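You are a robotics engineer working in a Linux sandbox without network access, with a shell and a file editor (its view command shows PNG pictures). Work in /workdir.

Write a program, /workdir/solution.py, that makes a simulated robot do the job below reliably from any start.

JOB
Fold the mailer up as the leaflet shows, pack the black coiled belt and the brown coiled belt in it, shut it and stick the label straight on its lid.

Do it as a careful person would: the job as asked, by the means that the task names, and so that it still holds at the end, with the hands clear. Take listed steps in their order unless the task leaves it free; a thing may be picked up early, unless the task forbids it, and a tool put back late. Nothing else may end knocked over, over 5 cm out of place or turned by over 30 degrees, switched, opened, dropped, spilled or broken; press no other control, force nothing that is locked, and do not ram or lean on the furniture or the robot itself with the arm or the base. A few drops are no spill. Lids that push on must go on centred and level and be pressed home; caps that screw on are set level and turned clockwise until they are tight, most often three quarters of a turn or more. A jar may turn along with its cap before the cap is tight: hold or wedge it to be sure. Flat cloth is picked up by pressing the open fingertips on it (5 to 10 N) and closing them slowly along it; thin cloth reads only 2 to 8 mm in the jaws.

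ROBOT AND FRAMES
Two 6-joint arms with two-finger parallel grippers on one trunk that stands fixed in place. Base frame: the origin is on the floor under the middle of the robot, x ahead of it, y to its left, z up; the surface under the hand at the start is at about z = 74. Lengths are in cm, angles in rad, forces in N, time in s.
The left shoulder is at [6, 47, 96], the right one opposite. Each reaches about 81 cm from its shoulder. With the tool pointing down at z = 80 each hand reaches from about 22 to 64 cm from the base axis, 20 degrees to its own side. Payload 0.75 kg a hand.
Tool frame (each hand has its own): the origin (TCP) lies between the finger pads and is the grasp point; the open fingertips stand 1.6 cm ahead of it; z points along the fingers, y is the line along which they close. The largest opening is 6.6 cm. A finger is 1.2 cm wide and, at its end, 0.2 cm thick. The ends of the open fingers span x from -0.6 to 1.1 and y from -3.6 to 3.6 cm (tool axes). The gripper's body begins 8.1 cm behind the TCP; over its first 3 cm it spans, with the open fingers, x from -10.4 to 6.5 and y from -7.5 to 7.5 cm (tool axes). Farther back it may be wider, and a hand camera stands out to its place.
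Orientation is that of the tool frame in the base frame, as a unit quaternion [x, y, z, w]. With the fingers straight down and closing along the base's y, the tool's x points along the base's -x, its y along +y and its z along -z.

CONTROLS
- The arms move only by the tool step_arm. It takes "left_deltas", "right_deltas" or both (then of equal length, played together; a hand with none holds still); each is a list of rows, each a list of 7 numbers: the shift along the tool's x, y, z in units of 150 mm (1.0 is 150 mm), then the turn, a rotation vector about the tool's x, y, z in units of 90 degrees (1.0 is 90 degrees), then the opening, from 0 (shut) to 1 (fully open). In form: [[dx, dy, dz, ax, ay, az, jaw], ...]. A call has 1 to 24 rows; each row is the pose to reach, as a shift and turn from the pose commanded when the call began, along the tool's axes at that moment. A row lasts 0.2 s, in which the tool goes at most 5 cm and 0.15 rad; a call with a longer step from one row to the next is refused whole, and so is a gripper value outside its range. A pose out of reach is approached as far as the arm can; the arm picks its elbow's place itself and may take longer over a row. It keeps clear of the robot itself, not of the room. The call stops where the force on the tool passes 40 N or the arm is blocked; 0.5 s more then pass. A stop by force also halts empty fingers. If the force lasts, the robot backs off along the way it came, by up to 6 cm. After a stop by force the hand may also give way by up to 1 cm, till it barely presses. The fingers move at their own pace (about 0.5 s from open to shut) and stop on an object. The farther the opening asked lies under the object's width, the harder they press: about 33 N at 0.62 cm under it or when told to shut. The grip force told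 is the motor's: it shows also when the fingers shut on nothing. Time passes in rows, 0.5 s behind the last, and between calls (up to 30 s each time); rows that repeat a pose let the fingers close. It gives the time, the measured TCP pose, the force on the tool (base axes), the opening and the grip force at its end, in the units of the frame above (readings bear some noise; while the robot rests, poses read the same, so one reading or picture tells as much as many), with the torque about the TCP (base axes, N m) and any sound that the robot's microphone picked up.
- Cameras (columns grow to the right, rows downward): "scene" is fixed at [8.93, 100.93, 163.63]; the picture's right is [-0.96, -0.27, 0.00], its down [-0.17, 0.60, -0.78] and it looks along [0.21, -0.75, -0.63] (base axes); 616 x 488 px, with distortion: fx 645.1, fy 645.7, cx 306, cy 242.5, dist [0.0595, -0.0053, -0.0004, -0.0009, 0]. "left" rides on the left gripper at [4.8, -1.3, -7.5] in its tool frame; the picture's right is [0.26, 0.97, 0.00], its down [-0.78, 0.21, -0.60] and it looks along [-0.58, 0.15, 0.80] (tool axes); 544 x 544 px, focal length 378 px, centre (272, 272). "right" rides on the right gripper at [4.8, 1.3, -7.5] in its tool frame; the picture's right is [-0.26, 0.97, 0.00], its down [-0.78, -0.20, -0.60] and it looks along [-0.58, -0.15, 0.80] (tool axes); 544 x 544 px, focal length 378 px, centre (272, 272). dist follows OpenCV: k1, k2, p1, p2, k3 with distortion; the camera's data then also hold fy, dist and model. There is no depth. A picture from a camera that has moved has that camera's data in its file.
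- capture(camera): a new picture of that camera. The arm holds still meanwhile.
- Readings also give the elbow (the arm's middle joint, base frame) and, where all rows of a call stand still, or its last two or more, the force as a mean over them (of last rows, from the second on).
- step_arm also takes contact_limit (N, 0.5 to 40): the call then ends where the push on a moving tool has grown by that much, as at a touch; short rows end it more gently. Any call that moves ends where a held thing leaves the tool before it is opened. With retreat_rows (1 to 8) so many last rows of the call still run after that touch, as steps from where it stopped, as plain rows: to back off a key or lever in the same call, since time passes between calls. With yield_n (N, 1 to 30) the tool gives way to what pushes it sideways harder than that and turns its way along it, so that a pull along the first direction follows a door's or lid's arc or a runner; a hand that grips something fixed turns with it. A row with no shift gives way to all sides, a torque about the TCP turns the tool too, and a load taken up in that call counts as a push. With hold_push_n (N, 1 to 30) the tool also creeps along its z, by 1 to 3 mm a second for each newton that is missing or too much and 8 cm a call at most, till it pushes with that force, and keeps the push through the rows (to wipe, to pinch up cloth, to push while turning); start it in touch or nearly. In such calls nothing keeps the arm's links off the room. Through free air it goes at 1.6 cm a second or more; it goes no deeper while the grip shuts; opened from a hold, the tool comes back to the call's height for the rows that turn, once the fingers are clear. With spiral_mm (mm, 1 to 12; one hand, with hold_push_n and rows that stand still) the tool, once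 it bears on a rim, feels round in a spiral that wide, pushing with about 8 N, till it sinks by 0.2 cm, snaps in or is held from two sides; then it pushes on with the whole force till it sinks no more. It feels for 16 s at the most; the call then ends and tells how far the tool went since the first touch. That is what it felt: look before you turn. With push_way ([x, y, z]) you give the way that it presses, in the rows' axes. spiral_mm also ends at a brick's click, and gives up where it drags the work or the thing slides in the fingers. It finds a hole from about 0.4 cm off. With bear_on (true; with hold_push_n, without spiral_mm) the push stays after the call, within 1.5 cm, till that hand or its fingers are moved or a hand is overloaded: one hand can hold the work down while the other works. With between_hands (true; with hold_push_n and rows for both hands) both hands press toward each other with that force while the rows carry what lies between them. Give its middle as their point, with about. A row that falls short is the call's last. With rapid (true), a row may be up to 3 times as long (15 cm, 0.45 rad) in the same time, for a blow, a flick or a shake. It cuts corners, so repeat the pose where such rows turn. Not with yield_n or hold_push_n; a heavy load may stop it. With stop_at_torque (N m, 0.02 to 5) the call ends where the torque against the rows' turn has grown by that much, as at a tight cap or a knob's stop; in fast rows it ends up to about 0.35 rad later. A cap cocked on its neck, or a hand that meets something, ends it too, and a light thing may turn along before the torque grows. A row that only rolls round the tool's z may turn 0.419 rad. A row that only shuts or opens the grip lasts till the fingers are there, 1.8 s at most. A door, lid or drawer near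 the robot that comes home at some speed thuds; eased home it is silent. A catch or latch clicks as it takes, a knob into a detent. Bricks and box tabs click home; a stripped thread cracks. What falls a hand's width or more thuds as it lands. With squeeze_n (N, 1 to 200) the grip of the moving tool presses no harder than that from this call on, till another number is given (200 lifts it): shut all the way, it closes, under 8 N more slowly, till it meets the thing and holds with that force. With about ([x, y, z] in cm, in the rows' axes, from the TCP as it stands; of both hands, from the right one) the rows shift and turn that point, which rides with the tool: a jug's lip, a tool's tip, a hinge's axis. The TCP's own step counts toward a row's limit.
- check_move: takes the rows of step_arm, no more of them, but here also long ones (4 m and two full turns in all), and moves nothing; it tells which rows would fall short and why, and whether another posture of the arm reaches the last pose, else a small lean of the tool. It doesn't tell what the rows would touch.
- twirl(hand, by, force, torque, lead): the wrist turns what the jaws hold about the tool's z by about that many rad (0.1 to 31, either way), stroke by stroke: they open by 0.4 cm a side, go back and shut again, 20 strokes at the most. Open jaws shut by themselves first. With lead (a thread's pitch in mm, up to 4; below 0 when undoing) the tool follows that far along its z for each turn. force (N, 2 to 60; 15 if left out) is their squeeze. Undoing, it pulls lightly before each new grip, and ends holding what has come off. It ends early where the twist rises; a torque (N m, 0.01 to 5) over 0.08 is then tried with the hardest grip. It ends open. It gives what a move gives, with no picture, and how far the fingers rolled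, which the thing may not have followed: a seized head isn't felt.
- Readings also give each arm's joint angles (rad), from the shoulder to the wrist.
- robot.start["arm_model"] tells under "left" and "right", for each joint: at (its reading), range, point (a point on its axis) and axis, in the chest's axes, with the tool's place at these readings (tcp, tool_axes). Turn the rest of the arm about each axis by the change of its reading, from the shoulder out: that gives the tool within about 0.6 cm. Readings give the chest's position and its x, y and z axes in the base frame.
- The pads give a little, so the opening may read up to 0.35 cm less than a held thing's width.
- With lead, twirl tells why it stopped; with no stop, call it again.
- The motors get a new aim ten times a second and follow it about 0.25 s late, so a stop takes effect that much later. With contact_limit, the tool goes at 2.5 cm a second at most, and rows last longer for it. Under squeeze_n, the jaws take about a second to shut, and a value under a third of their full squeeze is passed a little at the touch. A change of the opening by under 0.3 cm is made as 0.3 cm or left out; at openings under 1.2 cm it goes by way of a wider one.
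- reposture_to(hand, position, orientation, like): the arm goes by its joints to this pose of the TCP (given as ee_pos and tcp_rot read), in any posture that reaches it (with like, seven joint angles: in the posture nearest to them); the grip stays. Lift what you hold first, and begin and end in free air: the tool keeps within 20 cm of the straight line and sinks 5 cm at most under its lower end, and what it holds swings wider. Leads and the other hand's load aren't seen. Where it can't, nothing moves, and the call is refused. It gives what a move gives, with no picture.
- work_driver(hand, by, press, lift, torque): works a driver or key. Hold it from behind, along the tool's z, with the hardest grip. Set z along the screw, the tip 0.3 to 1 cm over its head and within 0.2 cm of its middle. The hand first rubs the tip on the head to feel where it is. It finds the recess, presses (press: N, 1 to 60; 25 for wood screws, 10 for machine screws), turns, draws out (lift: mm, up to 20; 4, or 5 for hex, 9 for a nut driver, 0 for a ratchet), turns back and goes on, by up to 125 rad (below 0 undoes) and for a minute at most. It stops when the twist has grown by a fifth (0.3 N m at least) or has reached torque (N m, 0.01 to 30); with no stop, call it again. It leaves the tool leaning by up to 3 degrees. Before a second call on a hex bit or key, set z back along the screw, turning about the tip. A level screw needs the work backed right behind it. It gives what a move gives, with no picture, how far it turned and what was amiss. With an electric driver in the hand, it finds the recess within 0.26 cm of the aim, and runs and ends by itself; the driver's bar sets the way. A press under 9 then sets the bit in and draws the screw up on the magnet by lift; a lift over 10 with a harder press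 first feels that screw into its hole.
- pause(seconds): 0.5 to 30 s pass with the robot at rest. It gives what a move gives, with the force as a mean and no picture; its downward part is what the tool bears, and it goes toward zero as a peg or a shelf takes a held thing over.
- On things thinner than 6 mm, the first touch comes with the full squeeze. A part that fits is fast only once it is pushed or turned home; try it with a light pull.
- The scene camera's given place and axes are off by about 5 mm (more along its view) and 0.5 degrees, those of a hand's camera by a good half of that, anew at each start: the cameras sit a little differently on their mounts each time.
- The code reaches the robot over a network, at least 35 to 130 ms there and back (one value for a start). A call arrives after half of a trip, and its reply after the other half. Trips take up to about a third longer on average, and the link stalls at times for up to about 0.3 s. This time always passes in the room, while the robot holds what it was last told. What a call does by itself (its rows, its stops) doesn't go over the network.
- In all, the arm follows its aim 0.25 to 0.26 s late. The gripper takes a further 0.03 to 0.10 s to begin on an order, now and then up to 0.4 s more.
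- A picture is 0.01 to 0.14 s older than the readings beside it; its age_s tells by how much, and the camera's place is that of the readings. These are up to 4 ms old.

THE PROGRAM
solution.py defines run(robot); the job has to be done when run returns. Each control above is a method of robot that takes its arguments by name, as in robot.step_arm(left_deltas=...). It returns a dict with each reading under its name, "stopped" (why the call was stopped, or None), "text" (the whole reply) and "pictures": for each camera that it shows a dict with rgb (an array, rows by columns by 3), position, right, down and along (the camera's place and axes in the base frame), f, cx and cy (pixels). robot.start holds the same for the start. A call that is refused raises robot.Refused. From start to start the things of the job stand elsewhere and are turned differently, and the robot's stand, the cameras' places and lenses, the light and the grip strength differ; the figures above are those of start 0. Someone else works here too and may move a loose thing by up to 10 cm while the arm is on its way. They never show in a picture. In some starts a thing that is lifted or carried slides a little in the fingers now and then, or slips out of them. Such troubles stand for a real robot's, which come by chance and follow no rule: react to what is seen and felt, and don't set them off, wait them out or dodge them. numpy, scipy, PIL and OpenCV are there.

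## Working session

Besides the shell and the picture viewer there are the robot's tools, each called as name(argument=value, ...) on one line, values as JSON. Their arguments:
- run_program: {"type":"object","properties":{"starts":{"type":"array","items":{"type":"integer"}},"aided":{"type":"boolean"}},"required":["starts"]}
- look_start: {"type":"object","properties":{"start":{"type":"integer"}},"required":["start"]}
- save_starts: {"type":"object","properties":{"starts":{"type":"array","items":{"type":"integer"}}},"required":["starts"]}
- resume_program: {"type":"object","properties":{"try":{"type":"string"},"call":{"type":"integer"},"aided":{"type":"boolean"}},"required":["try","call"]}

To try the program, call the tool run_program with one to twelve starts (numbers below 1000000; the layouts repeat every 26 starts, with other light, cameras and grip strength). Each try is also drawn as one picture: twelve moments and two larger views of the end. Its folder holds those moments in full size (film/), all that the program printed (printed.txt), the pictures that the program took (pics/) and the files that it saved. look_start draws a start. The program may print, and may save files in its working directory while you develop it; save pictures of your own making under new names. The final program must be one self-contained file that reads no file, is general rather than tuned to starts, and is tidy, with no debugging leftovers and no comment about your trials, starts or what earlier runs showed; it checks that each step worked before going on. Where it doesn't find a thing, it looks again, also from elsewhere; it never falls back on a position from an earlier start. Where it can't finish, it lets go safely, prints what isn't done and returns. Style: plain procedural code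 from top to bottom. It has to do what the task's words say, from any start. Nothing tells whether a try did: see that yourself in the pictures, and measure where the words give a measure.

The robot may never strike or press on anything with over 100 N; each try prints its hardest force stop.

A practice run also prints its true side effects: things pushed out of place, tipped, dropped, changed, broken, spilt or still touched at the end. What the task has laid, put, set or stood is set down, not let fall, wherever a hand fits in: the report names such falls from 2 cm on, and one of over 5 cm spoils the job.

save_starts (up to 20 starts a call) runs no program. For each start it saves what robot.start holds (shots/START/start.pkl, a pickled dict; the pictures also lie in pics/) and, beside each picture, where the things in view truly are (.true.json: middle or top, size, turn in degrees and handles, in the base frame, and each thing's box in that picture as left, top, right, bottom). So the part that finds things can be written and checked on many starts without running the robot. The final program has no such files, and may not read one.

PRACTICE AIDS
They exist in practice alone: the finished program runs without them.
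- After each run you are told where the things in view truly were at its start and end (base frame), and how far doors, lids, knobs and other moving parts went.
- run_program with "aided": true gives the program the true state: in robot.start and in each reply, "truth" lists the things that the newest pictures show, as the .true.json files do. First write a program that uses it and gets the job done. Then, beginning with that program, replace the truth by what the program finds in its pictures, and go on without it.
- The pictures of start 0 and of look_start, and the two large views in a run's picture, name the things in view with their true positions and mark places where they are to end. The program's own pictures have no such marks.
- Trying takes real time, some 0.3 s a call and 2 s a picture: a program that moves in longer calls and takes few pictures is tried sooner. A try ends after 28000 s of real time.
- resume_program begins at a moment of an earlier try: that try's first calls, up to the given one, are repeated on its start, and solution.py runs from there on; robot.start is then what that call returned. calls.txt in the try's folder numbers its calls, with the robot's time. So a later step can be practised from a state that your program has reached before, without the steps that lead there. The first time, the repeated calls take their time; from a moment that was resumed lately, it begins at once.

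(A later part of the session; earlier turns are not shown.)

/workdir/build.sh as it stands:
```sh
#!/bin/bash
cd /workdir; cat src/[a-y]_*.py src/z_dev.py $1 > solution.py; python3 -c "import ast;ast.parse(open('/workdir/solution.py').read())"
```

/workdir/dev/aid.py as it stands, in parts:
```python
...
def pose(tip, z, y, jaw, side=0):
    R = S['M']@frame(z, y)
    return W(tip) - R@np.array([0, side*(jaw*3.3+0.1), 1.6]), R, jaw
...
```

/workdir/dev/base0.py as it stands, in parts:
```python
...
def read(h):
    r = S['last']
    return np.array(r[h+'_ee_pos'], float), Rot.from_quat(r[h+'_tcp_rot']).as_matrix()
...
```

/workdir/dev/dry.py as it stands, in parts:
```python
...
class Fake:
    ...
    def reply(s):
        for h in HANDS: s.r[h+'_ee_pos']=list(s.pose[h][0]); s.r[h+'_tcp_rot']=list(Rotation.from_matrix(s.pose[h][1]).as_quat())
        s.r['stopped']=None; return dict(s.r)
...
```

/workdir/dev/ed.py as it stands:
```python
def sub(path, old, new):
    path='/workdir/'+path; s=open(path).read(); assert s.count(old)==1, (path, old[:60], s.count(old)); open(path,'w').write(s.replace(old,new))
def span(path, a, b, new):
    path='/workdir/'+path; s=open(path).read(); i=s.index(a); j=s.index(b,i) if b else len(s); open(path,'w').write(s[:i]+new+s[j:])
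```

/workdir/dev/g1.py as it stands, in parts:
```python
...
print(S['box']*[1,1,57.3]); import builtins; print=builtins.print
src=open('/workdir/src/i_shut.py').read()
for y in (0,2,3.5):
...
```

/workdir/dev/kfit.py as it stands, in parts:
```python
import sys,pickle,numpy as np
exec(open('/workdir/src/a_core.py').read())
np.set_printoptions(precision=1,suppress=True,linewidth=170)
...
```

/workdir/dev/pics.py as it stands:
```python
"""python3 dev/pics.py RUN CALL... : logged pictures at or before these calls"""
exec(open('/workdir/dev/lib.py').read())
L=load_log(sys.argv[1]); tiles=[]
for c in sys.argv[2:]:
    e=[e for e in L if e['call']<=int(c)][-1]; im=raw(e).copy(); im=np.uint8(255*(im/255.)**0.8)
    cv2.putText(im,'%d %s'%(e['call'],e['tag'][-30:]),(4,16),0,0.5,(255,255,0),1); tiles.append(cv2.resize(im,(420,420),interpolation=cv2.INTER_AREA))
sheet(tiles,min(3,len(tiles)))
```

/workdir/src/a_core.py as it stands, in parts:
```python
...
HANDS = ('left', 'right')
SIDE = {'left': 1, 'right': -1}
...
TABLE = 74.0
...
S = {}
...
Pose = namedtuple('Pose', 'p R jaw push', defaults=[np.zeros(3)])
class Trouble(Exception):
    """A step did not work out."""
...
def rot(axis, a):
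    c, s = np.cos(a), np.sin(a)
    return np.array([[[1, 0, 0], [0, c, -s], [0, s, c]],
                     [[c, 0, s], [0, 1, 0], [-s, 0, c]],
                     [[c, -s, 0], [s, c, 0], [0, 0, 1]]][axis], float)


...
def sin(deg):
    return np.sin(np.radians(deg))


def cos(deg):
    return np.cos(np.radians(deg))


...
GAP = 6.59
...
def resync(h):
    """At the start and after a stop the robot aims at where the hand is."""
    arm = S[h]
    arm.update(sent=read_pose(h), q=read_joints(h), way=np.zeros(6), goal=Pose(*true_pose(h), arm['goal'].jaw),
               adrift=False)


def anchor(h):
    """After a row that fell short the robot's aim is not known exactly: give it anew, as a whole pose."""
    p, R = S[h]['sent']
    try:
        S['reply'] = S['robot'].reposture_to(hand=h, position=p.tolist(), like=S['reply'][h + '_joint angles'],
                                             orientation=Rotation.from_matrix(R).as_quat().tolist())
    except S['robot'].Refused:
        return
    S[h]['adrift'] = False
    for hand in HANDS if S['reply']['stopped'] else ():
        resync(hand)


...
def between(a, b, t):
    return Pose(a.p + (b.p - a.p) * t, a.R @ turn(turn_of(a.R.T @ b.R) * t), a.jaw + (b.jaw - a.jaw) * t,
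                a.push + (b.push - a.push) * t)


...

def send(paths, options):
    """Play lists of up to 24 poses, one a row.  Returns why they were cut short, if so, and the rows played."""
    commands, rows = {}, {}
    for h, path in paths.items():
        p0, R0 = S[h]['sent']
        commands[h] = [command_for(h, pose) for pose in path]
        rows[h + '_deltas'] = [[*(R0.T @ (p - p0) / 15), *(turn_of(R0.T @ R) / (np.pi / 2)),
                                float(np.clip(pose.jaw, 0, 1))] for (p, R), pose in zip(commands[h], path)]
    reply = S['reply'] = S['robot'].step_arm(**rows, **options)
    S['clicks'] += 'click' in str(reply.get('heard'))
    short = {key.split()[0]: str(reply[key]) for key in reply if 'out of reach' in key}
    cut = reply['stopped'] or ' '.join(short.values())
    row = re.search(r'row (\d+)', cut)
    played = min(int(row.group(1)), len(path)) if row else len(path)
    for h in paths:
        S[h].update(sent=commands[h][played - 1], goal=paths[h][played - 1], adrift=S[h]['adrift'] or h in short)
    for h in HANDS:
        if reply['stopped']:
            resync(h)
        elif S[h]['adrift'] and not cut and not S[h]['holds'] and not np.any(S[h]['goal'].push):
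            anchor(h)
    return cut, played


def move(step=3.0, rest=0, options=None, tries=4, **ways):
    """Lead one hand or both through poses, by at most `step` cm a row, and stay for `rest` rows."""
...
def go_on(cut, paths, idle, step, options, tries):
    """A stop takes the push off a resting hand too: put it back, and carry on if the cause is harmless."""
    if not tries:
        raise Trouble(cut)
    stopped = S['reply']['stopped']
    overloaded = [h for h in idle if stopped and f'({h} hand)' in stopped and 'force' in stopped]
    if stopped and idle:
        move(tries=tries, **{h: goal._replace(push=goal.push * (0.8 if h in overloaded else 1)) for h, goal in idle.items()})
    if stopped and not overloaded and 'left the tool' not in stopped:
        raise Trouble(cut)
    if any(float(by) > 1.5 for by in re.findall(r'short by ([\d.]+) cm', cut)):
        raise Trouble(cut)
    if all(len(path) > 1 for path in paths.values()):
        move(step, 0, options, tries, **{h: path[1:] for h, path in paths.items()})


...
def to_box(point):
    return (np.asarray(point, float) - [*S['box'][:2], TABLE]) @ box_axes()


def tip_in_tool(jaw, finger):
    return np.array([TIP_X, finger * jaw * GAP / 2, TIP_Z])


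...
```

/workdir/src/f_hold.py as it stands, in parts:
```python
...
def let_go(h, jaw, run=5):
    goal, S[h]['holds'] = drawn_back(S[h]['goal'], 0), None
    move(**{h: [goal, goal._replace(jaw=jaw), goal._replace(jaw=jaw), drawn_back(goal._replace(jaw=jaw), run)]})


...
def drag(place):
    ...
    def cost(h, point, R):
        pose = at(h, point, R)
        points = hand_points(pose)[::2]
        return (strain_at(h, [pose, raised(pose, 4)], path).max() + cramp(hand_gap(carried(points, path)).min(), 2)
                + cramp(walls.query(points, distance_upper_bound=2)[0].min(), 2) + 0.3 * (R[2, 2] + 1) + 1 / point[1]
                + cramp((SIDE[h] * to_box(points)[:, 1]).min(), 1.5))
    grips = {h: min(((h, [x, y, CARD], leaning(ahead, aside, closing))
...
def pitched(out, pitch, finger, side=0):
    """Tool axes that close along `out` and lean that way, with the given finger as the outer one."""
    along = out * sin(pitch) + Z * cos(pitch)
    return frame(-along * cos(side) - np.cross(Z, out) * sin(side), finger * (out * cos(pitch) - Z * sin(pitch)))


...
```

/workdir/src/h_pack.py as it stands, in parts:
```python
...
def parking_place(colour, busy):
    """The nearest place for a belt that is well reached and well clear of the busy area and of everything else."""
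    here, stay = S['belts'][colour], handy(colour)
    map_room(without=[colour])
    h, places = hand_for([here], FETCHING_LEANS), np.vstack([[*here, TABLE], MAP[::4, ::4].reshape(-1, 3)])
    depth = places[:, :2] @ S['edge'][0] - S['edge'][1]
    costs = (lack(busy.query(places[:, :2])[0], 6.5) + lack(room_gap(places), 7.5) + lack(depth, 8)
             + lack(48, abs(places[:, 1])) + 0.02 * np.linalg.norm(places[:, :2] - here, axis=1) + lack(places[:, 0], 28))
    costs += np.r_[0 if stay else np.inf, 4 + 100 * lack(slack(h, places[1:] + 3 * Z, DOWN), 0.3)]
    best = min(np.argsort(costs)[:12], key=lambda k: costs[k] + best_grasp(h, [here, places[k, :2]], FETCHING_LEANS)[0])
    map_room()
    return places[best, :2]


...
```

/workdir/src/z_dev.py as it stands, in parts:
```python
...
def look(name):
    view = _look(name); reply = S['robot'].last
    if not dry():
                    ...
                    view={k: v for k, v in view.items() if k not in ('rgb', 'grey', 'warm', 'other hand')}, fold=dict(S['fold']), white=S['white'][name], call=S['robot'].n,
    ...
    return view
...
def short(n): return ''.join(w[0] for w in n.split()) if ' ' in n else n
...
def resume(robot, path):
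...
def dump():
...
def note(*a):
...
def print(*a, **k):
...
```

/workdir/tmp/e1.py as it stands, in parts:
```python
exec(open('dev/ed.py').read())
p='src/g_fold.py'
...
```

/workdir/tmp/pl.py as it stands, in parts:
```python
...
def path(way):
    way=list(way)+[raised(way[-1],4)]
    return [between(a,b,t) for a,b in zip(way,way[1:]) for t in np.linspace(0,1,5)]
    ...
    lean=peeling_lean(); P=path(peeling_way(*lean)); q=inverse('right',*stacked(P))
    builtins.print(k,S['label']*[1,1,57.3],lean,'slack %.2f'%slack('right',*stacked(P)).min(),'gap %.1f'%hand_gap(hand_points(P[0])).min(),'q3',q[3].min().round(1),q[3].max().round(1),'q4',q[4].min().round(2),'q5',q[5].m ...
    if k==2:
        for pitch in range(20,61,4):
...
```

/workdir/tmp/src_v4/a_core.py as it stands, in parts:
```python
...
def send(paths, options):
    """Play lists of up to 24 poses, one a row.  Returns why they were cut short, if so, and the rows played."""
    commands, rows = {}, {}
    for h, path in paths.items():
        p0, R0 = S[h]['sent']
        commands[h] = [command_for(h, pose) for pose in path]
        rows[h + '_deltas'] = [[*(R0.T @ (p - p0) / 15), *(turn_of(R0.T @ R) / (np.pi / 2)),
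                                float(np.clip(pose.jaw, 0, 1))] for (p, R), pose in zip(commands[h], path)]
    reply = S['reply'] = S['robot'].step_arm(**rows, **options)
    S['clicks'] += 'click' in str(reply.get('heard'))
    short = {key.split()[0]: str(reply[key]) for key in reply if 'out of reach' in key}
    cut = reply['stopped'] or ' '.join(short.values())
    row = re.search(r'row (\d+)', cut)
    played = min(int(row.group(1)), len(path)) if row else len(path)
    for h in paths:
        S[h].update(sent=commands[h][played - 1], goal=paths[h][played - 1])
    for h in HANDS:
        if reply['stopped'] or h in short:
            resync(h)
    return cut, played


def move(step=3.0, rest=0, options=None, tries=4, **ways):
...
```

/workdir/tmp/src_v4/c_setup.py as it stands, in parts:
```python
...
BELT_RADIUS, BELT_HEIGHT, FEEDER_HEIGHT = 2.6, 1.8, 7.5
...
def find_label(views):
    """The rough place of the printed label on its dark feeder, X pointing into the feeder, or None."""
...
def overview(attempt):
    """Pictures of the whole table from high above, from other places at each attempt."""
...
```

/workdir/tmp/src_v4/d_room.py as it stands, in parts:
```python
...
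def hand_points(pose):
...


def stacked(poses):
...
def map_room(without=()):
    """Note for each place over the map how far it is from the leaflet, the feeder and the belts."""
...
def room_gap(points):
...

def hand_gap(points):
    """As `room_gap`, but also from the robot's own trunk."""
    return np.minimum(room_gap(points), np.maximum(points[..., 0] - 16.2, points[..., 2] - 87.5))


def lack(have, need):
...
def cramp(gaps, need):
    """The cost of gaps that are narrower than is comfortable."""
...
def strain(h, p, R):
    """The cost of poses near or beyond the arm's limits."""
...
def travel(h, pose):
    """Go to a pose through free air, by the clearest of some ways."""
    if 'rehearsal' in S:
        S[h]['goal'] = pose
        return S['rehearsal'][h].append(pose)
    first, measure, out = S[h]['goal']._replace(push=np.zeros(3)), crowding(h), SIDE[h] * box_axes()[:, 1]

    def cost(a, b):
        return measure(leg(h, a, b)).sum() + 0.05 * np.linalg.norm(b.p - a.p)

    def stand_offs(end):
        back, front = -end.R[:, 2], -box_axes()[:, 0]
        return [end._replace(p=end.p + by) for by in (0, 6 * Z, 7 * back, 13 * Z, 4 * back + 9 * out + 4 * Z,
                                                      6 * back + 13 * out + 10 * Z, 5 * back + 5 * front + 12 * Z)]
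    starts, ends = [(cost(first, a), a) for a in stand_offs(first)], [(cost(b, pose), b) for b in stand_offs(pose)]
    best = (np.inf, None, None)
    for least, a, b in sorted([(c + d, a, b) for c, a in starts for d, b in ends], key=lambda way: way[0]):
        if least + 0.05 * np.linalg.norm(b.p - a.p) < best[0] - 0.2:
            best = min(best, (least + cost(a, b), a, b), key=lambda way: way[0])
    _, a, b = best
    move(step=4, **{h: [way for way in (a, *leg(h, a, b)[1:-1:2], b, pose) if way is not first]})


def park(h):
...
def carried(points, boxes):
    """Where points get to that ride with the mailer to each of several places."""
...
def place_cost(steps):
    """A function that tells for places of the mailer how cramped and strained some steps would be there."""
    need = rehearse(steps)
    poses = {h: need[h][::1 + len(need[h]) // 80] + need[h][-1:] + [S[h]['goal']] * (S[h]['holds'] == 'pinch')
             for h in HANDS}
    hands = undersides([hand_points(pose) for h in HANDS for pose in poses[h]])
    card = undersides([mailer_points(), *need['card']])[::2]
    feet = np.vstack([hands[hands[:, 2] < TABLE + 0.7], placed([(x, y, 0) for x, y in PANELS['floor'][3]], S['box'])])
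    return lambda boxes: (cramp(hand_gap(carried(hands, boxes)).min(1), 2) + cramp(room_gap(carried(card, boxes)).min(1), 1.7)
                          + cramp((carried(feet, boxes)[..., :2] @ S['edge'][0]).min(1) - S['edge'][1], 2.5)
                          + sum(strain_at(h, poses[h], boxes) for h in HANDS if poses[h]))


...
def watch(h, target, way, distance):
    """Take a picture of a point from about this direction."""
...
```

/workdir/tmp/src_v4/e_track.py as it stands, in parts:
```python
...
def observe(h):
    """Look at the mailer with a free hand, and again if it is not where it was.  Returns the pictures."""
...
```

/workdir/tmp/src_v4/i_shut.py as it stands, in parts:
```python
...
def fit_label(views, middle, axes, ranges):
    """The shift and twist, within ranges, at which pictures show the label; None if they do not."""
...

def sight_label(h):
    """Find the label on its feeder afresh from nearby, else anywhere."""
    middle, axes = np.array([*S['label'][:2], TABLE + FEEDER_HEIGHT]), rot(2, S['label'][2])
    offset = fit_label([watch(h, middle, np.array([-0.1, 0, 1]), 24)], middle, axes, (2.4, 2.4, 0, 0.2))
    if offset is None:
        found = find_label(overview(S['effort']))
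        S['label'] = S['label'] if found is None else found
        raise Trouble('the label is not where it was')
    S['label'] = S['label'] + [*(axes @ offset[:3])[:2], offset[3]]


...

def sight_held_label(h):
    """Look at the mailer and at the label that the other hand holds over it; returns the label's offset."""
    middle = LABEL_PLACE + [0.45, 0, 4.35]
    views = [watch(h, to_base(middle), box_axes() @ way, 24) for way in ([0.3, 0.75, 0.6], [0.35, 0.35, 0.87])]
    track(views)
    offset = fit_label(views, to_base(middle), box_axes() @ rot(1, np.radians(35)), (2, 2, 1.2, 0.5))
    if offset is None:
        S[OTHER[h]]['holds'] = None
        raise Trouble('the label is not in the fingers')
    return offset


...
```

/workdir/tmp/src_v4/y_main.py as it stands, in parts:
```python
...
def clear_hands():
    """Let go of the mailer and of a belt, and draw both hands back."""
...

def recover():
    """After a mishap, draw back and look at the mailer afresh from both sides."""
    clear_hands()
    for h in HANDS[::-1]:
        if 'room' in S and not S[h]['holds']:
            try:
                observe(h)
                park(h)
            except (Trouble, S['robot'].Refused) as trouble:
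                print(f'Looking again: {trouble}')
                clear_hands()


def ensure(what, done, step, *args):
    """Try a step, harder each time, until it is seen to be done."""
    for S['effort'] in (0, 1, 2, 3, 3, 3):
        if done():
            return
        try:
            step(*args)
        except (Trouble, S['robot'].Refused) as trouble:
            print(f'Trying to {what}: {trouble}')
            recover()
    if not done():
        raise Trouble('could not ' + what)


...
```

run_program(starts=[22], aided=true)

```text
start 22: the program ran to its end; ended at 6 s after 43 calls; force stops 0; side effects: none; picture: runs/088_start22/film.png
truly, at the start (base frame, cm): mailer middle [35.8, 5.5, 74.1], turned -59.0 degrees; coiled belt middle [27.1, 32.4, 74.9], turned -81.0 degrees; mailer inside top [36.2, 5.7, 74.3], turned -59.0 degrees; coiled belt middle [55.5, 34.0, 74.9], turned 162.0 degrees; label middle [29.9, -32.8, 81.5], turned -90.0 degrees; mailer front wall middle [28.9, 1.2, 74.1], turned to 0.0 degrees (shut 90.0, open 0.0); mailer right front ear middle [34.6, -7.9, 74.1], turned to -0.0 degrees (shut 90.0, open 0.0); mailer right outer wall middle [42.0, -4.6, 74.1], turned to -0.0 degrees (shut 90.0, open 0.0); mailer left front ear middle [23.4, 10.5, 74.1], turned to -0.0 degrees (shut 90.0, open 0.0); mailer right wall top middle [43.7, -7.4, 74.1], turned to -0.0 degrees (shut 90.0, open 0.0); mailer right inner wall middle [45.4, -10.1, 74.1], turned to -0.0 degrees (shut 90.0, open 0.0); mailer left outer wall middle [29.7, 15.5, 74.1], turned to -0.0 degrees (shut 90.0, open 0.0); mailer back wall middle [42.7, 9.7, 74.1], turned to -0.0 degrees (shut 90.0, open 0.0); mailer right back ear middle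 [48.2, 0.4, 74.1], turned to 0.0 degrees (shut 90.0, open 0.0); mailer left wall top middle [28.0, 18.3, 74.1], turned to -0.0 degrees (shut 90.0, open 0.0); mailer left back ear middle [37.0, 18.8, 74.1], turned to 0.0 degrees (shut 90.0, open 0.0)
truly, at the end (base frame, cm): mailer middle [35.8, 5.5, 74.1], turned -59.0 degrees; coiled belt middle [27.1, 32.4, 74.9], turned -81.0 degrees; mailer inside top [36.2, 5.7, 74.3], turned -59.0 degrees; coiled belt middle [55.5, 34.0, 74.9], turned 162.0 degrees; label middle [29.9, -32.8, 81.5], turned -90.0 degrees; label feeder middle [34.2, -32.8, 77.7], turned -90.0 degrees; mailer left inner wall middle [26.3, 21.1, 74.1], turned to -0.0 degrees (shut 90.0, open 0.0); coiled belt middle [43.4, 35.8, 74.9], turned -130.0 degrees; mailer left wall top middle [28.0, 18.3, 74.1], turned to -0.0 degrees (shut 90.0, open 0.0); mailer left back ear middle [37.0, 18.8, 74.1], turned to 0.0 degrees (shut 90.0, open 0.0); mailer left outer wall middle [29.7, 15.5, 74.1], turned to -0.0 degrees (shut 90.0, open 0.0); mailer left lid wing middle [44.4, 22.2, 74.1], turned to 0.0 degrees (shut 90.0, open 0.0); mailer left front ear middle [23.4, 10.5, 74.1], turned to -0.0 degrees (shut 90.0, open 0.0); mailer right front ear middle [34.6, -7.9, 74.1], turned to -0.0 degrees (shut 90.0, open 0.0); mailer back wall middle [42.7, 9.7, 74.1], turned to -0.0 degrees (shut 90.0, open 0.0); mailer right inner wall middle [45.4, -10.1, 74.1], turned to -0.0 degrees (shut 90.0, open 0.0)
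truly, parts that move: mailer front wall turns from 90 (shut) to 0 (open) degrees: 0 at the start, 0 to 0 on the way, 0 at the end; mailer right front ear turns from 90 (shut) to 0 (open) degrees: -0 at the start, -0 to -0 on the way, -0 at the end; mailer right outer wall turns from 90 (shut) to 0 (open) degrees: -0 at the start, -0 to -0 on the way, -0 at the end; mailer left front ear turns from 90 (shut) to 0 (open) degrees: -0 at the start, -0 to -0 on the way, -0 at the end; mailer right wall top turns from 90 (shut) to 0 (open) degrees: -0 at the start, -0 to -0 on the way, -0 at the end; mailer right inner wall turns from 90 (shut) to 0 (open) degrees: -0 at the start, -0 to -0 on the way, -0 at the end; mailer left outer wall turns from 90 (shut) to 0 (open) degrees: -0 at the start, -0 to -0 on the way, -0 at the end; mailer back wall turns from 90 (shut) to 0 (open) degrees: -0 at the start, -0 to -0 on the way, -0 at the end
29.9 24 0.7 every row is in reach | 0.7 every row is in reach | 0.7 every row is in reach
29.9 28 0.1 every row is in reach | 0.1 every row is in reach | 0.1 every row is in reach
29.9 32 -0.4 every row is in reach | -0.4 every row is in reach | -0.5 every row is in reach
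29.9 36 -1.0 every row is in reach | -1.1 every row is in reach | -1.1 every row is in reach
29.9 40 -1.6 [('6', 'body', '2.9')] | -1.6 [('6', 'body', '1.6')] | -1.7 [('6', 'body', '0.9')]
29.9 44 -2.3 [('5', 'body', '0.8')] | -2.3 [('6', 'body', '2.9')] | -2.3 [('6', 'body', '2.0')]
29.9 52 -3.6 [('5', 'body', '2.3')] | -3.6 [('5', 'body', '1.6')] | -3.7 [('5', 'body', '1.4')]
32.5 24 1.3 every row is in reach | 1.5 every row is in reach | 1.9 every row is in reach
32.5 28 0.7 every row is in reach | 1.0 every row is in reach | 1.3 every row is in reach
32.5 32 -0.0 every row is in reach | 0.6 every row is in reach | 0.9 every row is in reach
32.5 36 -0.6 every row is in reach | -0.2 every row is in reach | 0.3 every row is in reach
32.5 40 -1.1 every row is in reach | -1.2 every row is in reach | -0.3 every row is in reach
32.5 44 -1.5 [('5', 'body', '0.7')] | -1.6 [('6', 'body', '2.8')] | -1.3 every row is in reach
32.5 52 -2.1 [('5', 'body', '2.4')] | -2.3 [('5', 'body', '1.6')] | -2.2 [('5', 'body', '1.1')]
right hand would fall short: row 5, 6, 7 (row 5: the arm would meet the robot's body; short by 1.1 cm and 0.0 rad; no clear posture reaches the last pose from here; it does with the tool turned by [-0.157, 0.14, -0.157] rad about the base axes)
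```

```bash
cd /workdir; cp -r src tmp/src_v5; cat > tmp/e2.py <<'EOF'
exec(open('dev/ed.py').read())
p='src/i_shut.py'
s=open(p).read(); a=s.index('def sight_label(h):'); b=s.index('def sight_held_label(h):')
new='''def feeder_top():
    """The middle and the axes of the label on its feeder."""
    return np.array([*S['label'][:2], TABLE + FEEDER_HEIGHT]), rot(2, S['label'][2])


def sight_label(h):
    """Find the label on its feeder afresh from nearby, else anywhere."""
    middle, axes = feeder_top()
    offset = fit_label([watch(h, middle, np.array([-0.1, 0, 1]), 24)], middle, axes, (2.4, 2.4, 0, 0.2))
    if offset is None:
        found = find_label(overview(S['effort']))
        S['label'] = S['label'] if found is None else found
        raise Trouble('the label is not where it was')
    S['label'] = S['label'] + [*(axes @ offset[:3])[:2], offset[3]]


def peeling_way(pitch, side, shift=(0, 0, 0)):
    """Poses that run the lower finger under the label's free end, lift it, pinch it and peel the label up."""
    middle, axes = feeder_top()
    u = axes[:, 0]
    R, end = pitched(-u, pitch, 1, side), middle + axes @ shift - 4 * u
    touch, wide = end + 1.4 * (sin(pitch) * u - cos(pitch) * Z), (1.4 * cos(pitch) + 1.8) / sin(pitch) / GAP
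    under, held = touch - 0.4 * u - 0.8 * Z, end + (2.35 - 1.1 * sin(pitch)) * u + 0.8 * cos(pitch) * Z
    free = held + 7 * ((1 - sin(pitch)) * u + cos(pitch) * Z)
    way = [(under - 3 * R[:, 2], wide), (under, wide), (touch, wide), (touch + 0.9 * Z + 0.1 * u, wide), (held, 0.3),
           (held, 0.0), (free, 0.0), (free + 4 * Z, 0.0)]
    return [Pose(point - R @ tip_in_tool(jaw, 1), R, jaw) for point, jaw in way]


def peeling_lean():
    """How far the hand best leans back and to one side as it takes the label."""
    def cost(lean):
        way = peeling_way(*lean)
        dense = [between(a, b, t) for a, b in zip(way, way[1:]) for t in (0, 0.25, 0.5, 0.75, 1)]
        return (2 * strain('right', *stacked(dense)).max() + ((lean[0] - 52) / 25) ** 2 + ((lean[1] + 5) / 40) ** 2
                + 3 * lack(trunk_gap(np.vstack([hand_points(pose) for pose in way[:2]])).min(), 0.6))
    return min(((pitch, side) for pitch in range(28, 57, 4) for side in range(-35, 36, 5)), key=cost)


def peel_label(h):
    """Take the label so that it stands straight out of the fingers; the hand takes its last aim from close by."""
    sight_label(h)
    map_room()
    S['peeled'] = peeling_lean()
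    note('lean', S['peeled'])
    travel(h, peeling_way(*S['peeled'])[0])
    offset = fit_label([look(h)], *feeder_top(), (1.2, 1.2, 1.2, 0))
    *taking, free, clear = peeling_way(*S['peeled'], np.zeros(3) if offset is None else offset[:3])
    move(step=0.5, rest=2, **{h: taking})
    S[h].update(holds='label', took=taking[-1])
    move(step=0.5, **{h: free})
    move(step=1, **{h: clear})


def put_back_label(h):
    travel(h, peeling_way(*S['peeled'])[-2])
    move(step=0.5, **{h: S[h]['took']})
    let_go(h, 0.3)


'''
open(p,'w').write(s[:a]+new+s[b:])
p='src/d_room.py'
sub(p,'''def hand_gap(points):
    """As `room_gap`, but also from the robot's own trunk."""
    return np.minimum(room_gap(points), np.maximum(points[..., 0] - 16.2, points[..., 2] - 87.5))
''','''def trunk_gap(points):
    return np.maximum(points[..., 0] - 16.2, points[..., 2] - 87.5)


def hand_gap(points):
    return np.minimum(room_gap(points), trunk_gap(points))


def edge_gap(points):
    """How far in from the table's edge points lie."""
    return points[..., :2] @ S['edge'][0] - S['edge'][1]
''')
sub(p,"cramp((carried(feet, boxes)[..., :2] @ S['edge'][0]).min(1) - S['edge'][1], 2.5)","cramp(edge_gap(carried(feet, boxes)).min(1), 2.5)")
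p='src/f_hold.py'
sub(p,"""                + cramp((SIDE[h] * to_box(points)[:, 1]).min(), 1.5))""","""                + cramp((SIDE[h] * to_box(points)[:, 1]).min(), 1.5) + cramp(edge_gap(carried(pose.p[None], path)).min(), 3.5))""")
p='src/h_pack.py'
sub(p,"""    depth = places[:, :2] @ S['edge'][0] - S['edge'][1]
""","")
sub(p,"lack(depth, 8)","lack(edge_gap(places), 8)")
EOF
python3 tmp/e2.py; sed -i 's/way=list(way)+\[raised(way\[-1\],4)\]/way=list(way)/; s/hand_gap(hand_points(P\[0\])).min()/trunk_gap(np.vstack([hand_points(x) for x in P])).min()/; s/if k==2:/if 0:/' tmp/pl.py; python3 tmp/pl.py; ls runs/087_start210/s5* runs/087_start223/s58*
```

```text
0 [ 38.  -30.9 -11. ] (52, -5) slack 0.47 gap 2.9 q3 -1.5 -1.3 q4 0.87 q5 0.6 1.0
1 [ 43.9 -31.5 -38. ] (52, -5) slack 0.62 gap 7.9 q3 -1.1 -1.0 q4 1.09 q5 0.5 0.8
2 [ 32.5 -27.9  23. ] (32, -10) slack 0.28 gap 0.7 q3 -1.4 -0.7 q4 0.43 q5 -0.6 0.3
3 [ 34.4 -30.5  19. ] (40, -5) slack 0.20 gap 0.7 q3 -2.1 -0.9 q4 0.36 q5 -0.4 1.0
4 [ 41.1 -31.9  37. ] (52, 5) slack 0.25 gap 4.2 q3 1.8 2.3 q4 0.49 q5 1.9 2.6
5 [ 54.5 -35.3  -5. ] (52, -5) slack 0.36 gap 12.4 q3 -2.0 -1.5 q4 0.51 q5 0.3 0.9
6 [ 61.4 -34.3 -31. ] (52, -5) slack 0.42 gap 23.1 q3 -1.2 -1.1 q4 0.9 q5 0.1 0.4
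7 [ 55.5 -19.9   8. ] (52, -5) slack 0.37 gap 13.0 q3 -1.7 -1.3 q4 0.52 q5 0.1 0.6
8 [ 52.1 -27.5 -10. ] (52, -5) slack 0.59 gap 10.3 q3 -1.6 -1.3 q4 0.74 q5 0.3 0.7
9 [ 32.1 -29.2  -7. ] (36, -10) slack 0.52 gap 0.3 q3 -1.0 -0.8 q4 0.77 q5 0.1 0.5
10 [ 56.8 -32.9  17. ] (52, -15) slack 0.22 gap 14.0 q3 -2.3 -1.7 q4 0.37 q5 0.2 0.9
11 [ 52.3 -30.6 -22. ] (52, -5) slack 0.60 gap 12.1 q3 -1.4 -1.2 q4 0.85 q5 0.3 0.7
12 [ 45.4 -28.1  10. ] (52, -5) slack 0.34 gap 5.8 q3 -2.2 -1.7 q4 0.49 q5 0.5 1.1
13 [ 57.7 -28.1 -16. ] (52, -5) slack 0.51 gap 16.6 q3 -1.4 -1.2 q4 0.77 q5 0.2 0.5
14 [ 51.5 -16.2  22. ] (52, -5) slack 0.22 gap 9.3 q3 -2.1 -1.5 q4 0.37 q5 0.2 0.8
15 [ 37.6 -23.8  29. ] (52, -10) slack 0.27 gap 1.2 q3 -2.3 -1.8 q4 0.5 q5 0.5 1.2
16 [ 45.4 -30.7 -33. ] (52, -5) slack 0.62 gap 8.0 q3 -1.2 -1.1 q4 1.04 q5 0.5 0.8
17 [ 32.7 -28.8  14. ] (36, 0) slack 0.19 gap 0.4 q3 -1.8 -0.7 q4 0.34 q5 -0.5 0.8
18 [ 54.1 -31.8  10. ] (52, -10) slack 0.27 gap 11.6 q3 -2.2 -1.6 q4 0.42 q5 0.3 0.9
19 [ 49.4 -21.5 -36. ] (52, -5) slack 0.38 gap 12.4 q3 -1.0 -0.9 q4 1.23 q5 0.4 0.5
20 [ 37.5 -29.2 -11. ] (52, -5) slack 0.52 gap 2.6 q3 -1.5 -1.2 q4 0.89 q5 0.6 1.0
21 [ 40.9 -19.2 -23. ] (52, -5) slack 0.54 gap 4.8 q3 -1.1 -1.0 q4 1.12 q5 0.5 0.7
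22 [ 29.9 -32.8   0. ] (28, -5) slack 0.31 gap 0.1 q3 -1.0 -0.6 q4 0.51 q5 -0.4 0.3
23 [ 49.8 -27.4  17. ] (52, -10) slack 0.28 gap 7.5 q3 -2.3 -1.7 q4 0.43 q5 0.4 1.0
24 [ 37.1 -29.    1. ] (52, -5) slack 0.36 gap 2.1 q3 -1.8 -1.4 q4 0.77 q5 0.6 1.1
25 [ 34.5 -32.3 -44. ] (52, -5) slack 0.69 gap 3.6 q3 -0.9 -0.9 q4 1.18 q5 0.7 1.0
runs/087_start210/s502.pkl
runs/087_start210/s508.pkl
runs/087_start210/s534.pkl
runs/087_start210/s554.pkl
runs/087_start210/s579.pkl
runs/087_start210/s599.pkl
runs/087_start223/s583.pkl
runs/087_start223/s588.pkl
```

```bash
cd /workdir; grep -n -B1 -A1 reposture runs/087_start233/calls.txt | head; cat > tmp/e3.py <<'EOF'
exec(open('dev/ed.py').read())
p='src/a_core.py'
sub(p,'''    """After a row that fell short the robot's aim is not known exactly: give it anew, as a whole pose."""
    p, R = S[h]['sent']
''','''    """After a row that fell short the robot's aim is not known exactly: give it anew, as a whole pose."""
    if not S[h]['adrift']:
        return
    p, R = S[h]['sent']
''')
sub(p,'''        S[h].update(sent=commands[h][played - 1], goal=paths[h][played - 1], adrift=S[h]['adrift'] or h in short)
    for h in HANDS:
        if reply['stopped']:
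            resync(h)
        elif S[h]['adrift'] and not cut and not S[h]['holds'] and not np.any(S[h]['goal'].push):
            anchor(h)
    return cut, played
''','''        S[h].update(sent=commands[h][played - 1], goal=paths[h][played - 1])
    for h in HANDS:
        if reply['stopped'] or shortfall(short.get(h, '')) > 1 and not np.any(S[h]['goal'].push):
            resync(h)
        S[h]['adrift'] |= h in short and not reply['stopped']
    return cut, played
''')
sub(p,'''def send(paths, options):''','''def shortfall(text):
    return max(map(float, re.findall(r'short by ([\\d.]+) cm', text)), default=0)


def send(paths, options):''')
sub(p,'''    if stopped and not overloaded and 'left the tool' not in stopped:
        raise Trouble(cut)
    if any(float(by) > 1.5 for by in re.findall(r'short by ([\\d.]+) cm', cut)):
        raise Trouble(cut)
''','''    if shortfall(cut) > 1.5 or stopped and not overloaded and 'left the tool' not in stopped:
        raise Trouble(cut)
''')
p='src/d_room.py'
sub(p,'''        return S['rehearsal'][h].append(pose)
    first,''','''        return S['rehearsal'][h].append(pose)
    anchor(h)
    first,''')
sub(p,'''if way is not first]})
''','''if way is not first]})
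    anchor(h)
''')
p='src/y_main.py'
span(p,'def recover():','def ensure(','''def recover():
    """After a mishap, draw back and look at the mailer afresh from both sides; without it there is no going on."""
    clear_hands()
    seen = 'room' not in S
    for h in HANDS[::-1]:
        if 'room' in S and not S[h]['holds']:
            try:
                observe(h)
                seen = True
                park(h)
            except (Trouble, S['robot'].Refused) as trouble:
                print(f'Looking again: {trouble}')
                clear_hands()
    if not seen:
        raise Trouble('the mailer is nowhere to be seen')


''')
EOF
python3 tmp/e3.py; sed -n 1,45p src/y_main.py; cat dev/ed.py
```

```text
20-20 40.6 s step_arm
21:21 41.6 s reposture_to
22-22 42.8 s step_arm
# ---------------------------------------------------------------- the job

TO_PACK = ('black', 'brown')


def clear_hands():
    """Let go of the mailer and of a belt, and draw both hands back."""
    for h in HANDS:
        for _ in range(3):
            try:
                release(h)
                move(step=1.5, options=dict(squeeze_n=200), **{h: drawn_back(S[h]['goal'], 5)})
                park(h)
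                break
            except (Trouble, S['robot'].Refused) as trouble:
                print(f'Backing off: {trouble}')


def recover():
    """After a mishap, draw back and look at the mailer afresh from both sides; without it there is no going on."""
    clear_hands()
    seen = 'room' not in S
    for h in HANDS[::-1]:
        if 'room' in S and not S[h]['holds']:
            try:
                observe(h)
                seen = True
                park(h)
            except (Trouble, S['robot'].Refused) as trouble:
                print(f'Looking again: {trouble}')
                clear_hands()
    if not seen:
        raise Trouble('the mailer is nowhere to be seen')


def ensure(what, done, step, *args):
    """Try a step, harder each time, until it is seen to be done."""
    for S['effort'] in (0, 1, 2, 3, 3, 3):
        if done():
            return
        try:
            step(*args)
        except (Trouble, S['robot'].Refused) as trouble:
            print(f'Trying to {what}: {trouble}')
            recover()
def sub(path, old, new):
    path='/workdir/'+path; s=open(path).read(); assert s.count(old)==1, (path, old[:60], s.count(old)); open(path,'w').write(s.replace(old,new))
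def span(path, a, b, new):
    path='/workdir/'+path; s=open(path).read(); i=s.index(a); j=s.index(b,i) if b else len(s); open(path,'w').write(s[:i]+new+s[j:])
```

```bash
cd /workdir; cat > dev/x3.py <<'EOF'
import os
def run(robot):
    try:
        exec(open('/workdir/tmp/job.py').read(), globals(), dict(robot=robot))
    except Trouble as e: print('TROUBLE', e)
    finally: dump(); import builtins; builtins.print(open('out.txt').read())
EOF
cat > dev/rs.sh <<'EOF'
#!/bin/bash
# dev/rs.sh STATE 'statements': builds a solution that goes on from a saved state
cd /workdir; cat > tmp/job.py <<EOT
def run(robot):
    try:
        resume(robot, '/workdir/runs/$1.pkl')
        $2
    except Trouble as e: print('TROUBLE', e)
    finally: dump(); import builtins; builtins.print(open('out.txt').read())
EOT
./build.sh tmp/job.py
EOF
chmod +x dev/rs.sh; dev/rs.sh 087_start210/s508 "peel_label('right'); stick_label(); clear_hands()"
```

```text
(no output)
```

resume_program(try="087_start210", call=508, aided=true)

```text
start 210: the program ran to its end; ended at 1485 s after 49 calls; force stops 0; side effects: none; picture: runs/089_start210/film.png
truly, at the start (base frame, cm): mailer middle [25.0, 2.1, 74.1], turned -92.0 degrees; coiled belt middle [50.4, 24.0, 74.9], turned 82.0 degrees; mailer inside top [25.4, 2.1, 74.3], turned -92.0 degrees; coiled belt middle [40.7, 21.7, 74.9], turned 128.0 degrees; label middle [32.5, -27.9, 81.5], turned -67.0 degrees; mailer left back ear middle [33.3, 12.6, 74.1], turned to 0.0 degrees (shut 90.0, open 0.0); mailer left lid wing middle [41.4, 11.4, 74.1], turned to 0.0 degrees (shut 90.0, open 0.0); mailer left inner wall middle [25.6, 20.4, 74.1], turned to -0.0 degrees (shut 90.0, open 0.0); mailer left wall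 top middle [25.5, 17.2, 74.1], turned to -0.0 degrees (shut 90.0, open 0.0); mailer left outer wall middle [25.4, 13.9, 74.1], turned to -0.0 degrees (shut 90.0, open 0.0); coiled belt middle [38.4, 35.8, 74.9], turned -130.0 degrees; mailer right back ear middle [32.6, -8.9, 74.1], turned to 0.0 degrees (shut 90.0, open 0.0); label feeder middle [36.4, -26.2, 77.7], turned -67.0 degrees; mailer right wall top middle [24.5, -13.0, 74.1], turned to -0.0 degrees (shut 90.0, open 0.0); mailer right outer wall middle [24.6, -9.7, 74.1], turned to -0.0 degrees (shut 90.0, open 0.0); mailer right lid wing middle [40.7, -8.3, 74.1], turned to 0.0 degrees (shut 90.0, open 0.0)
truly, at the end (base frame, cm): mailer middle [41.4, 6.1, 74.1], turned -85.0 degrees; label middle [41.5, 3.7, 80.0], turned -83.0 degrees; label feeder middle [36.4, -26.2, 77.7], turned -67.0 degrees; coiled belt middle [38.4, 35.8, 74.9], turned -130.0 degrees; mailer left wall top middle [40.6, 14.6, 80.1], turned to 89.0 degrees (shut 90.0, open 0.0); mailer left outer wall middle [40.6, 14.9, 77.1], turned to 89.5 degrees (shut 90.0, open 0.0); mailer left inner wall middle [40.7, 14.2, 77.2], turned to 90.3 degrees (shut 90.0, open 0.0); mailer left lid wing middle [40.9, 13.5, 77.7], turned to 97.9 degrees (shut 90.0, open 0.0); mailer lid middle [41.5, 6.1, 79.8], turned to 91.5 degrees (shut 90.0, open 0.0); mailer front wall middle [36.3, 5.6, 77.1], turned to 89.3 degrees (shut 90.0, open 0.0); mailer tuck flap middle [36.6, 5.6, 77.0], turned to 88.1 degrees (shut 90.0, open 0.0); mailer back wall middle [46.5, 6.6, 77.1], turned to 91.2 degrees (shut 90.0, open 0.0); mailer right wall top middle [42.2, -2.4, 80.0], turned to 94.7 degrees (shut 90.0, open 0.0); mailer right outer wall middle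 [42.2, -2.7, 77.1], turned to 89.6 degrees (shut 90.0, open 0.0); mailer right inner wall middle [42.2, -2.0, 77.1], turned to 84.5 degrees (shut 90.0, open 0.0)
truly, parts that move: mailer left back ear turns from 90 (shut) to 0 (open) degrees: 0 at the start, -67.7 to 146 on the way, 89.5 at the end; mailer left lid wing turns from 90 (shut) to 0 (open) degrees: 0 at the start, 0 to 164.6 on the way, 97.9 at the end; mailer left inner wall turns from 90 (shut) to 0 (open) degrees: -0 at the start, -0 to 110.3 on the way, 90.3 at the end; mailer left wall top turns from 90 (shut) to 0 (open) degrees: -0 at the start, -0.5 to 92.3 on the way, 89 at the end; mailer left outer wall turns from 90 (shut) to 0 (open) degrees: -0 at the start, -1.6 to 91.5 on the way, 89.5 at the end; mailer right back ear turns from 90 (shut) to 0 (open) degrees: 0 at the start, -16.9 to 152.7 on the way, 89.5 at the end; mailer right wall top turns from 90 (shut) to 0 (open) degrees: -0 at the start, -0.3 to 99.1 on the way, 94.7 at the end; mailer right outer wall turns from 90 (shut) to 0 (open) degrees: -0 at the start, -10.8 to 90.4 on the way, 89.6 at the end
    sight_label/fit_label label [ 0.12  0.    0.   -0.14] 0.89
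    peel_label lean (36, -5)
    peel_label/fit_label label [ 0.14 -0.05  0.15  0.  ] 0.95
lay_label/sight_held_label t=1404 #520 | tuck=65  ERR:tuck=65/88
    label [-0.02 -1.95 11.1 ] -1 35 [82.9, 87.3]
    sight_held_label/fit_label label [-0.75  0.03  0.03 -1.07] 0.75
    press_label/touch_down touch 0.23 0.6 -0.23
    press_label/touch_down touch 0.19 0.6 -0.35
    press_label/touch_down touch 0.22 0.6 -0.47
stick_label t=1474 #552 | tuck=86 lw=89 
    label [-0.05 -2.41  6.  ] 2 3 [79.8, 80.2]
    stick_label/fit_label label [-0.25 -0.23  0.    0.  ] 0.96
```

```bash
cd /workdir; python3 dev/pics.py 089_start210 514 519 520; dev/rs.sh 087_start210/s508 "g=globals(); g['peeling_lean']=lambda:(28,-10); sl=sight_label; g['sight_label']=lambda h:(sl(h), S.update(label=S['label']+[0.7,0.3,0])); peel_label('right'); stick_label(); clear_hands()"
```

```text
(no output)
```

resume_program(try="087_start210", call=508, aided=true)

```text
start 210: the program ran to its end; ended at 1485 s after 47 calls; force stops 0; side effects: none; picture: runs/090_start210/film.png
truly, at the start (base frame, cm): mailer middle [25.0, 2.1, 74.1], turned -92.0 degrees; coiled belt middle [50.4, 24.0, 74.9], turned 82.0 degrees; mailer inside top [25.4, 2.1, 74.3], turned -92.0 degrees; coiled belt middle [40.7, 21.7, 74.9], turned 128.0 degrees; label middle [32.5, -27.9, 81.5], turned -67.0 degrees; mailer left back ear middle [33.3, 12.6, 74.1], turned to 0.0 degrees (shut 90.0, open 0.0); mailer left lid wing middle [41.4, 11.4, 74.1], turned to 0.0 degrees (shut 90.0, open 0.0); mailer left inner wall middle [25.6, 20.4, 74.1], turned to -0.0 degrees (shut 90.0, open 0.0); mailer left wall top middle [25.5, 17.2, 74.1], turned to -0.0 degrees (shut 90.0, open 0.0);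 mailer left outer wall middle [25.4, 13.9, 74.1], turned to -0.0 degrees (shut 90.0, open 0.0); coiled belt middle [38.4, 35.8, 74.9], turned -130.0 degrees; mailer right back ear middle [32.6, -8.9, 74.1], turned to 0.0 degrees (shut 90.0, open 0.0); label feeder middle [36.4, -26.2, 77.7], turned -67.0 degrees; mailer right wall top middle [24.5, -13.0, 74.1], turned to -0.0 degrees (shut 90.0, open 0.0); mailer right outer wall middle [24.6, -9.7, 74.1], turned to -0.0 degrees (shut 90.0, open 0.0); mailer right lid wing middle [40.7, -8.3, 74.1], turned to 0.0 degrees (shut 90.0, open 0.0)
truly, at the end (base frame, cm): mailer middle [41.4, 6.1, 74.1], turned -85.0 degrees; label middle [41.3, 3.6, 80.0], turned -84.0 degrees; label feeder middle [36.4, -26.2, 77.7], turned -67.0 degrees; coiled belt middle [38.4, 35.8, 74.9], turned -130.0 degrees; mailer left wall top middle [40.6, 14.6, 80.1], turned to 89.0 degrees (shut 90.0, open 0.0); mailer left outer wall middle [40.6, 14.9, 77.1], turned to 89.5 degrees (shut 90.0, open 0.0); mailer left inner wall middle [40.6, 14.2, 77.2], turned to 90.3 degrees (shut 90.0, open 0.0); mailer left lid wing middle [40.8, 13.5, 77.7], turned to 97.9 degrees (shut 90.0, open 0.0); mailer lid middle [41.4, 6.1, 79.8], turned to 91.5 degrees (shut 90.0, open 0.0); mailer front wall middle [36.2, 5.6, 77.1], turned to 89.3 degrees (shut 90.0, open 0.0); mailer tuck flap middle [36.5, 5.7, 77.0], turned to 88.1 degrees (shut 90.0, open 0.0); mailer back wall middle [46.4, 6.6, 77.1], turned to 91.2 degrees (shut 90.0, open 0.0); mailer right wall top middle [42.1, -2.4, 80.0], turned to 94.7 degrees (shut 90.0, open 0.0); mailer right outer wall middle [42.2, -2.7, 77.1], turned to 89.6 degrees (shut 90.0, open 0.0); mailer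 right inner wall middle [42.1, -2.0, 77.1], turned to 84.6 degrees (shut 90.0, open 0.0)
truly, parts that move: mailer left back ear turns from 90 (shut) to 0 (open) degrees: 0 at the start, 0 to 0 on the way, 0 at the end; mailer left lid wing turns from 90 (shut) to 0 (open) degrees: 0 at the start, 0 to 97.9 on the way, 97.9 at the end; mailer left inner wall turns from 90 (shut) to 0 (open) degrees: -0 at the start, -0 to 90.3 on the way, 90.3 at the end; mailer left wall top turns from 90 (shut) to 0 (open) degrees: -0 at the start, -0 to 89 on the way, 89 at the end; mailer left outer wall turns from 90 (shut) to 0 (open) degrees: -0 at the start, -0 to 89.5 on the way, 89.5 at the end; mailer right back ear turns from 90 (shut) to 0 (open) degrees: 0 at the start, 0 to 0 on the way, 0 at the end; mailer right wall top turns from 90 (shut) to 0 (open) degrees: -0 at the start, -0 to 94.8 on the way, 94.7 at the end; mailer right outer wall turns from 90 (shut) to 0 (open) degrees: -0 at the start, -0 to 89.6 on the way, 89.6 at the end
    sight_label/fit_label label [ 0.06  0.    0.   -0.43] 0.89
    peel_label lean (28, -10)
    peel_label/fit_label label [-0.61  0.05  0.11  0.  ] 0.85
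lay_label/sight_held_label t=1404 #520 | tuck=65  ERR:tuck=65/88
    label [-0.15 -1.71 11.4 ] -1 35 [83.2, 87.6]
    sight_held_label/fit_label label [-1.    0.25  0.33 -0.72] 0.7
    press_label/touch_down touch 0.21 0.6 -0.47
stick_label t=1474 #550 | tuck=86 lw=90 
    label [-0.21 -2.49  6.  ] 1 3 [79.8, 80.2]
    stick_label/fit_label label [-0.38 -0.33  0.   -0.21] 0.95
```

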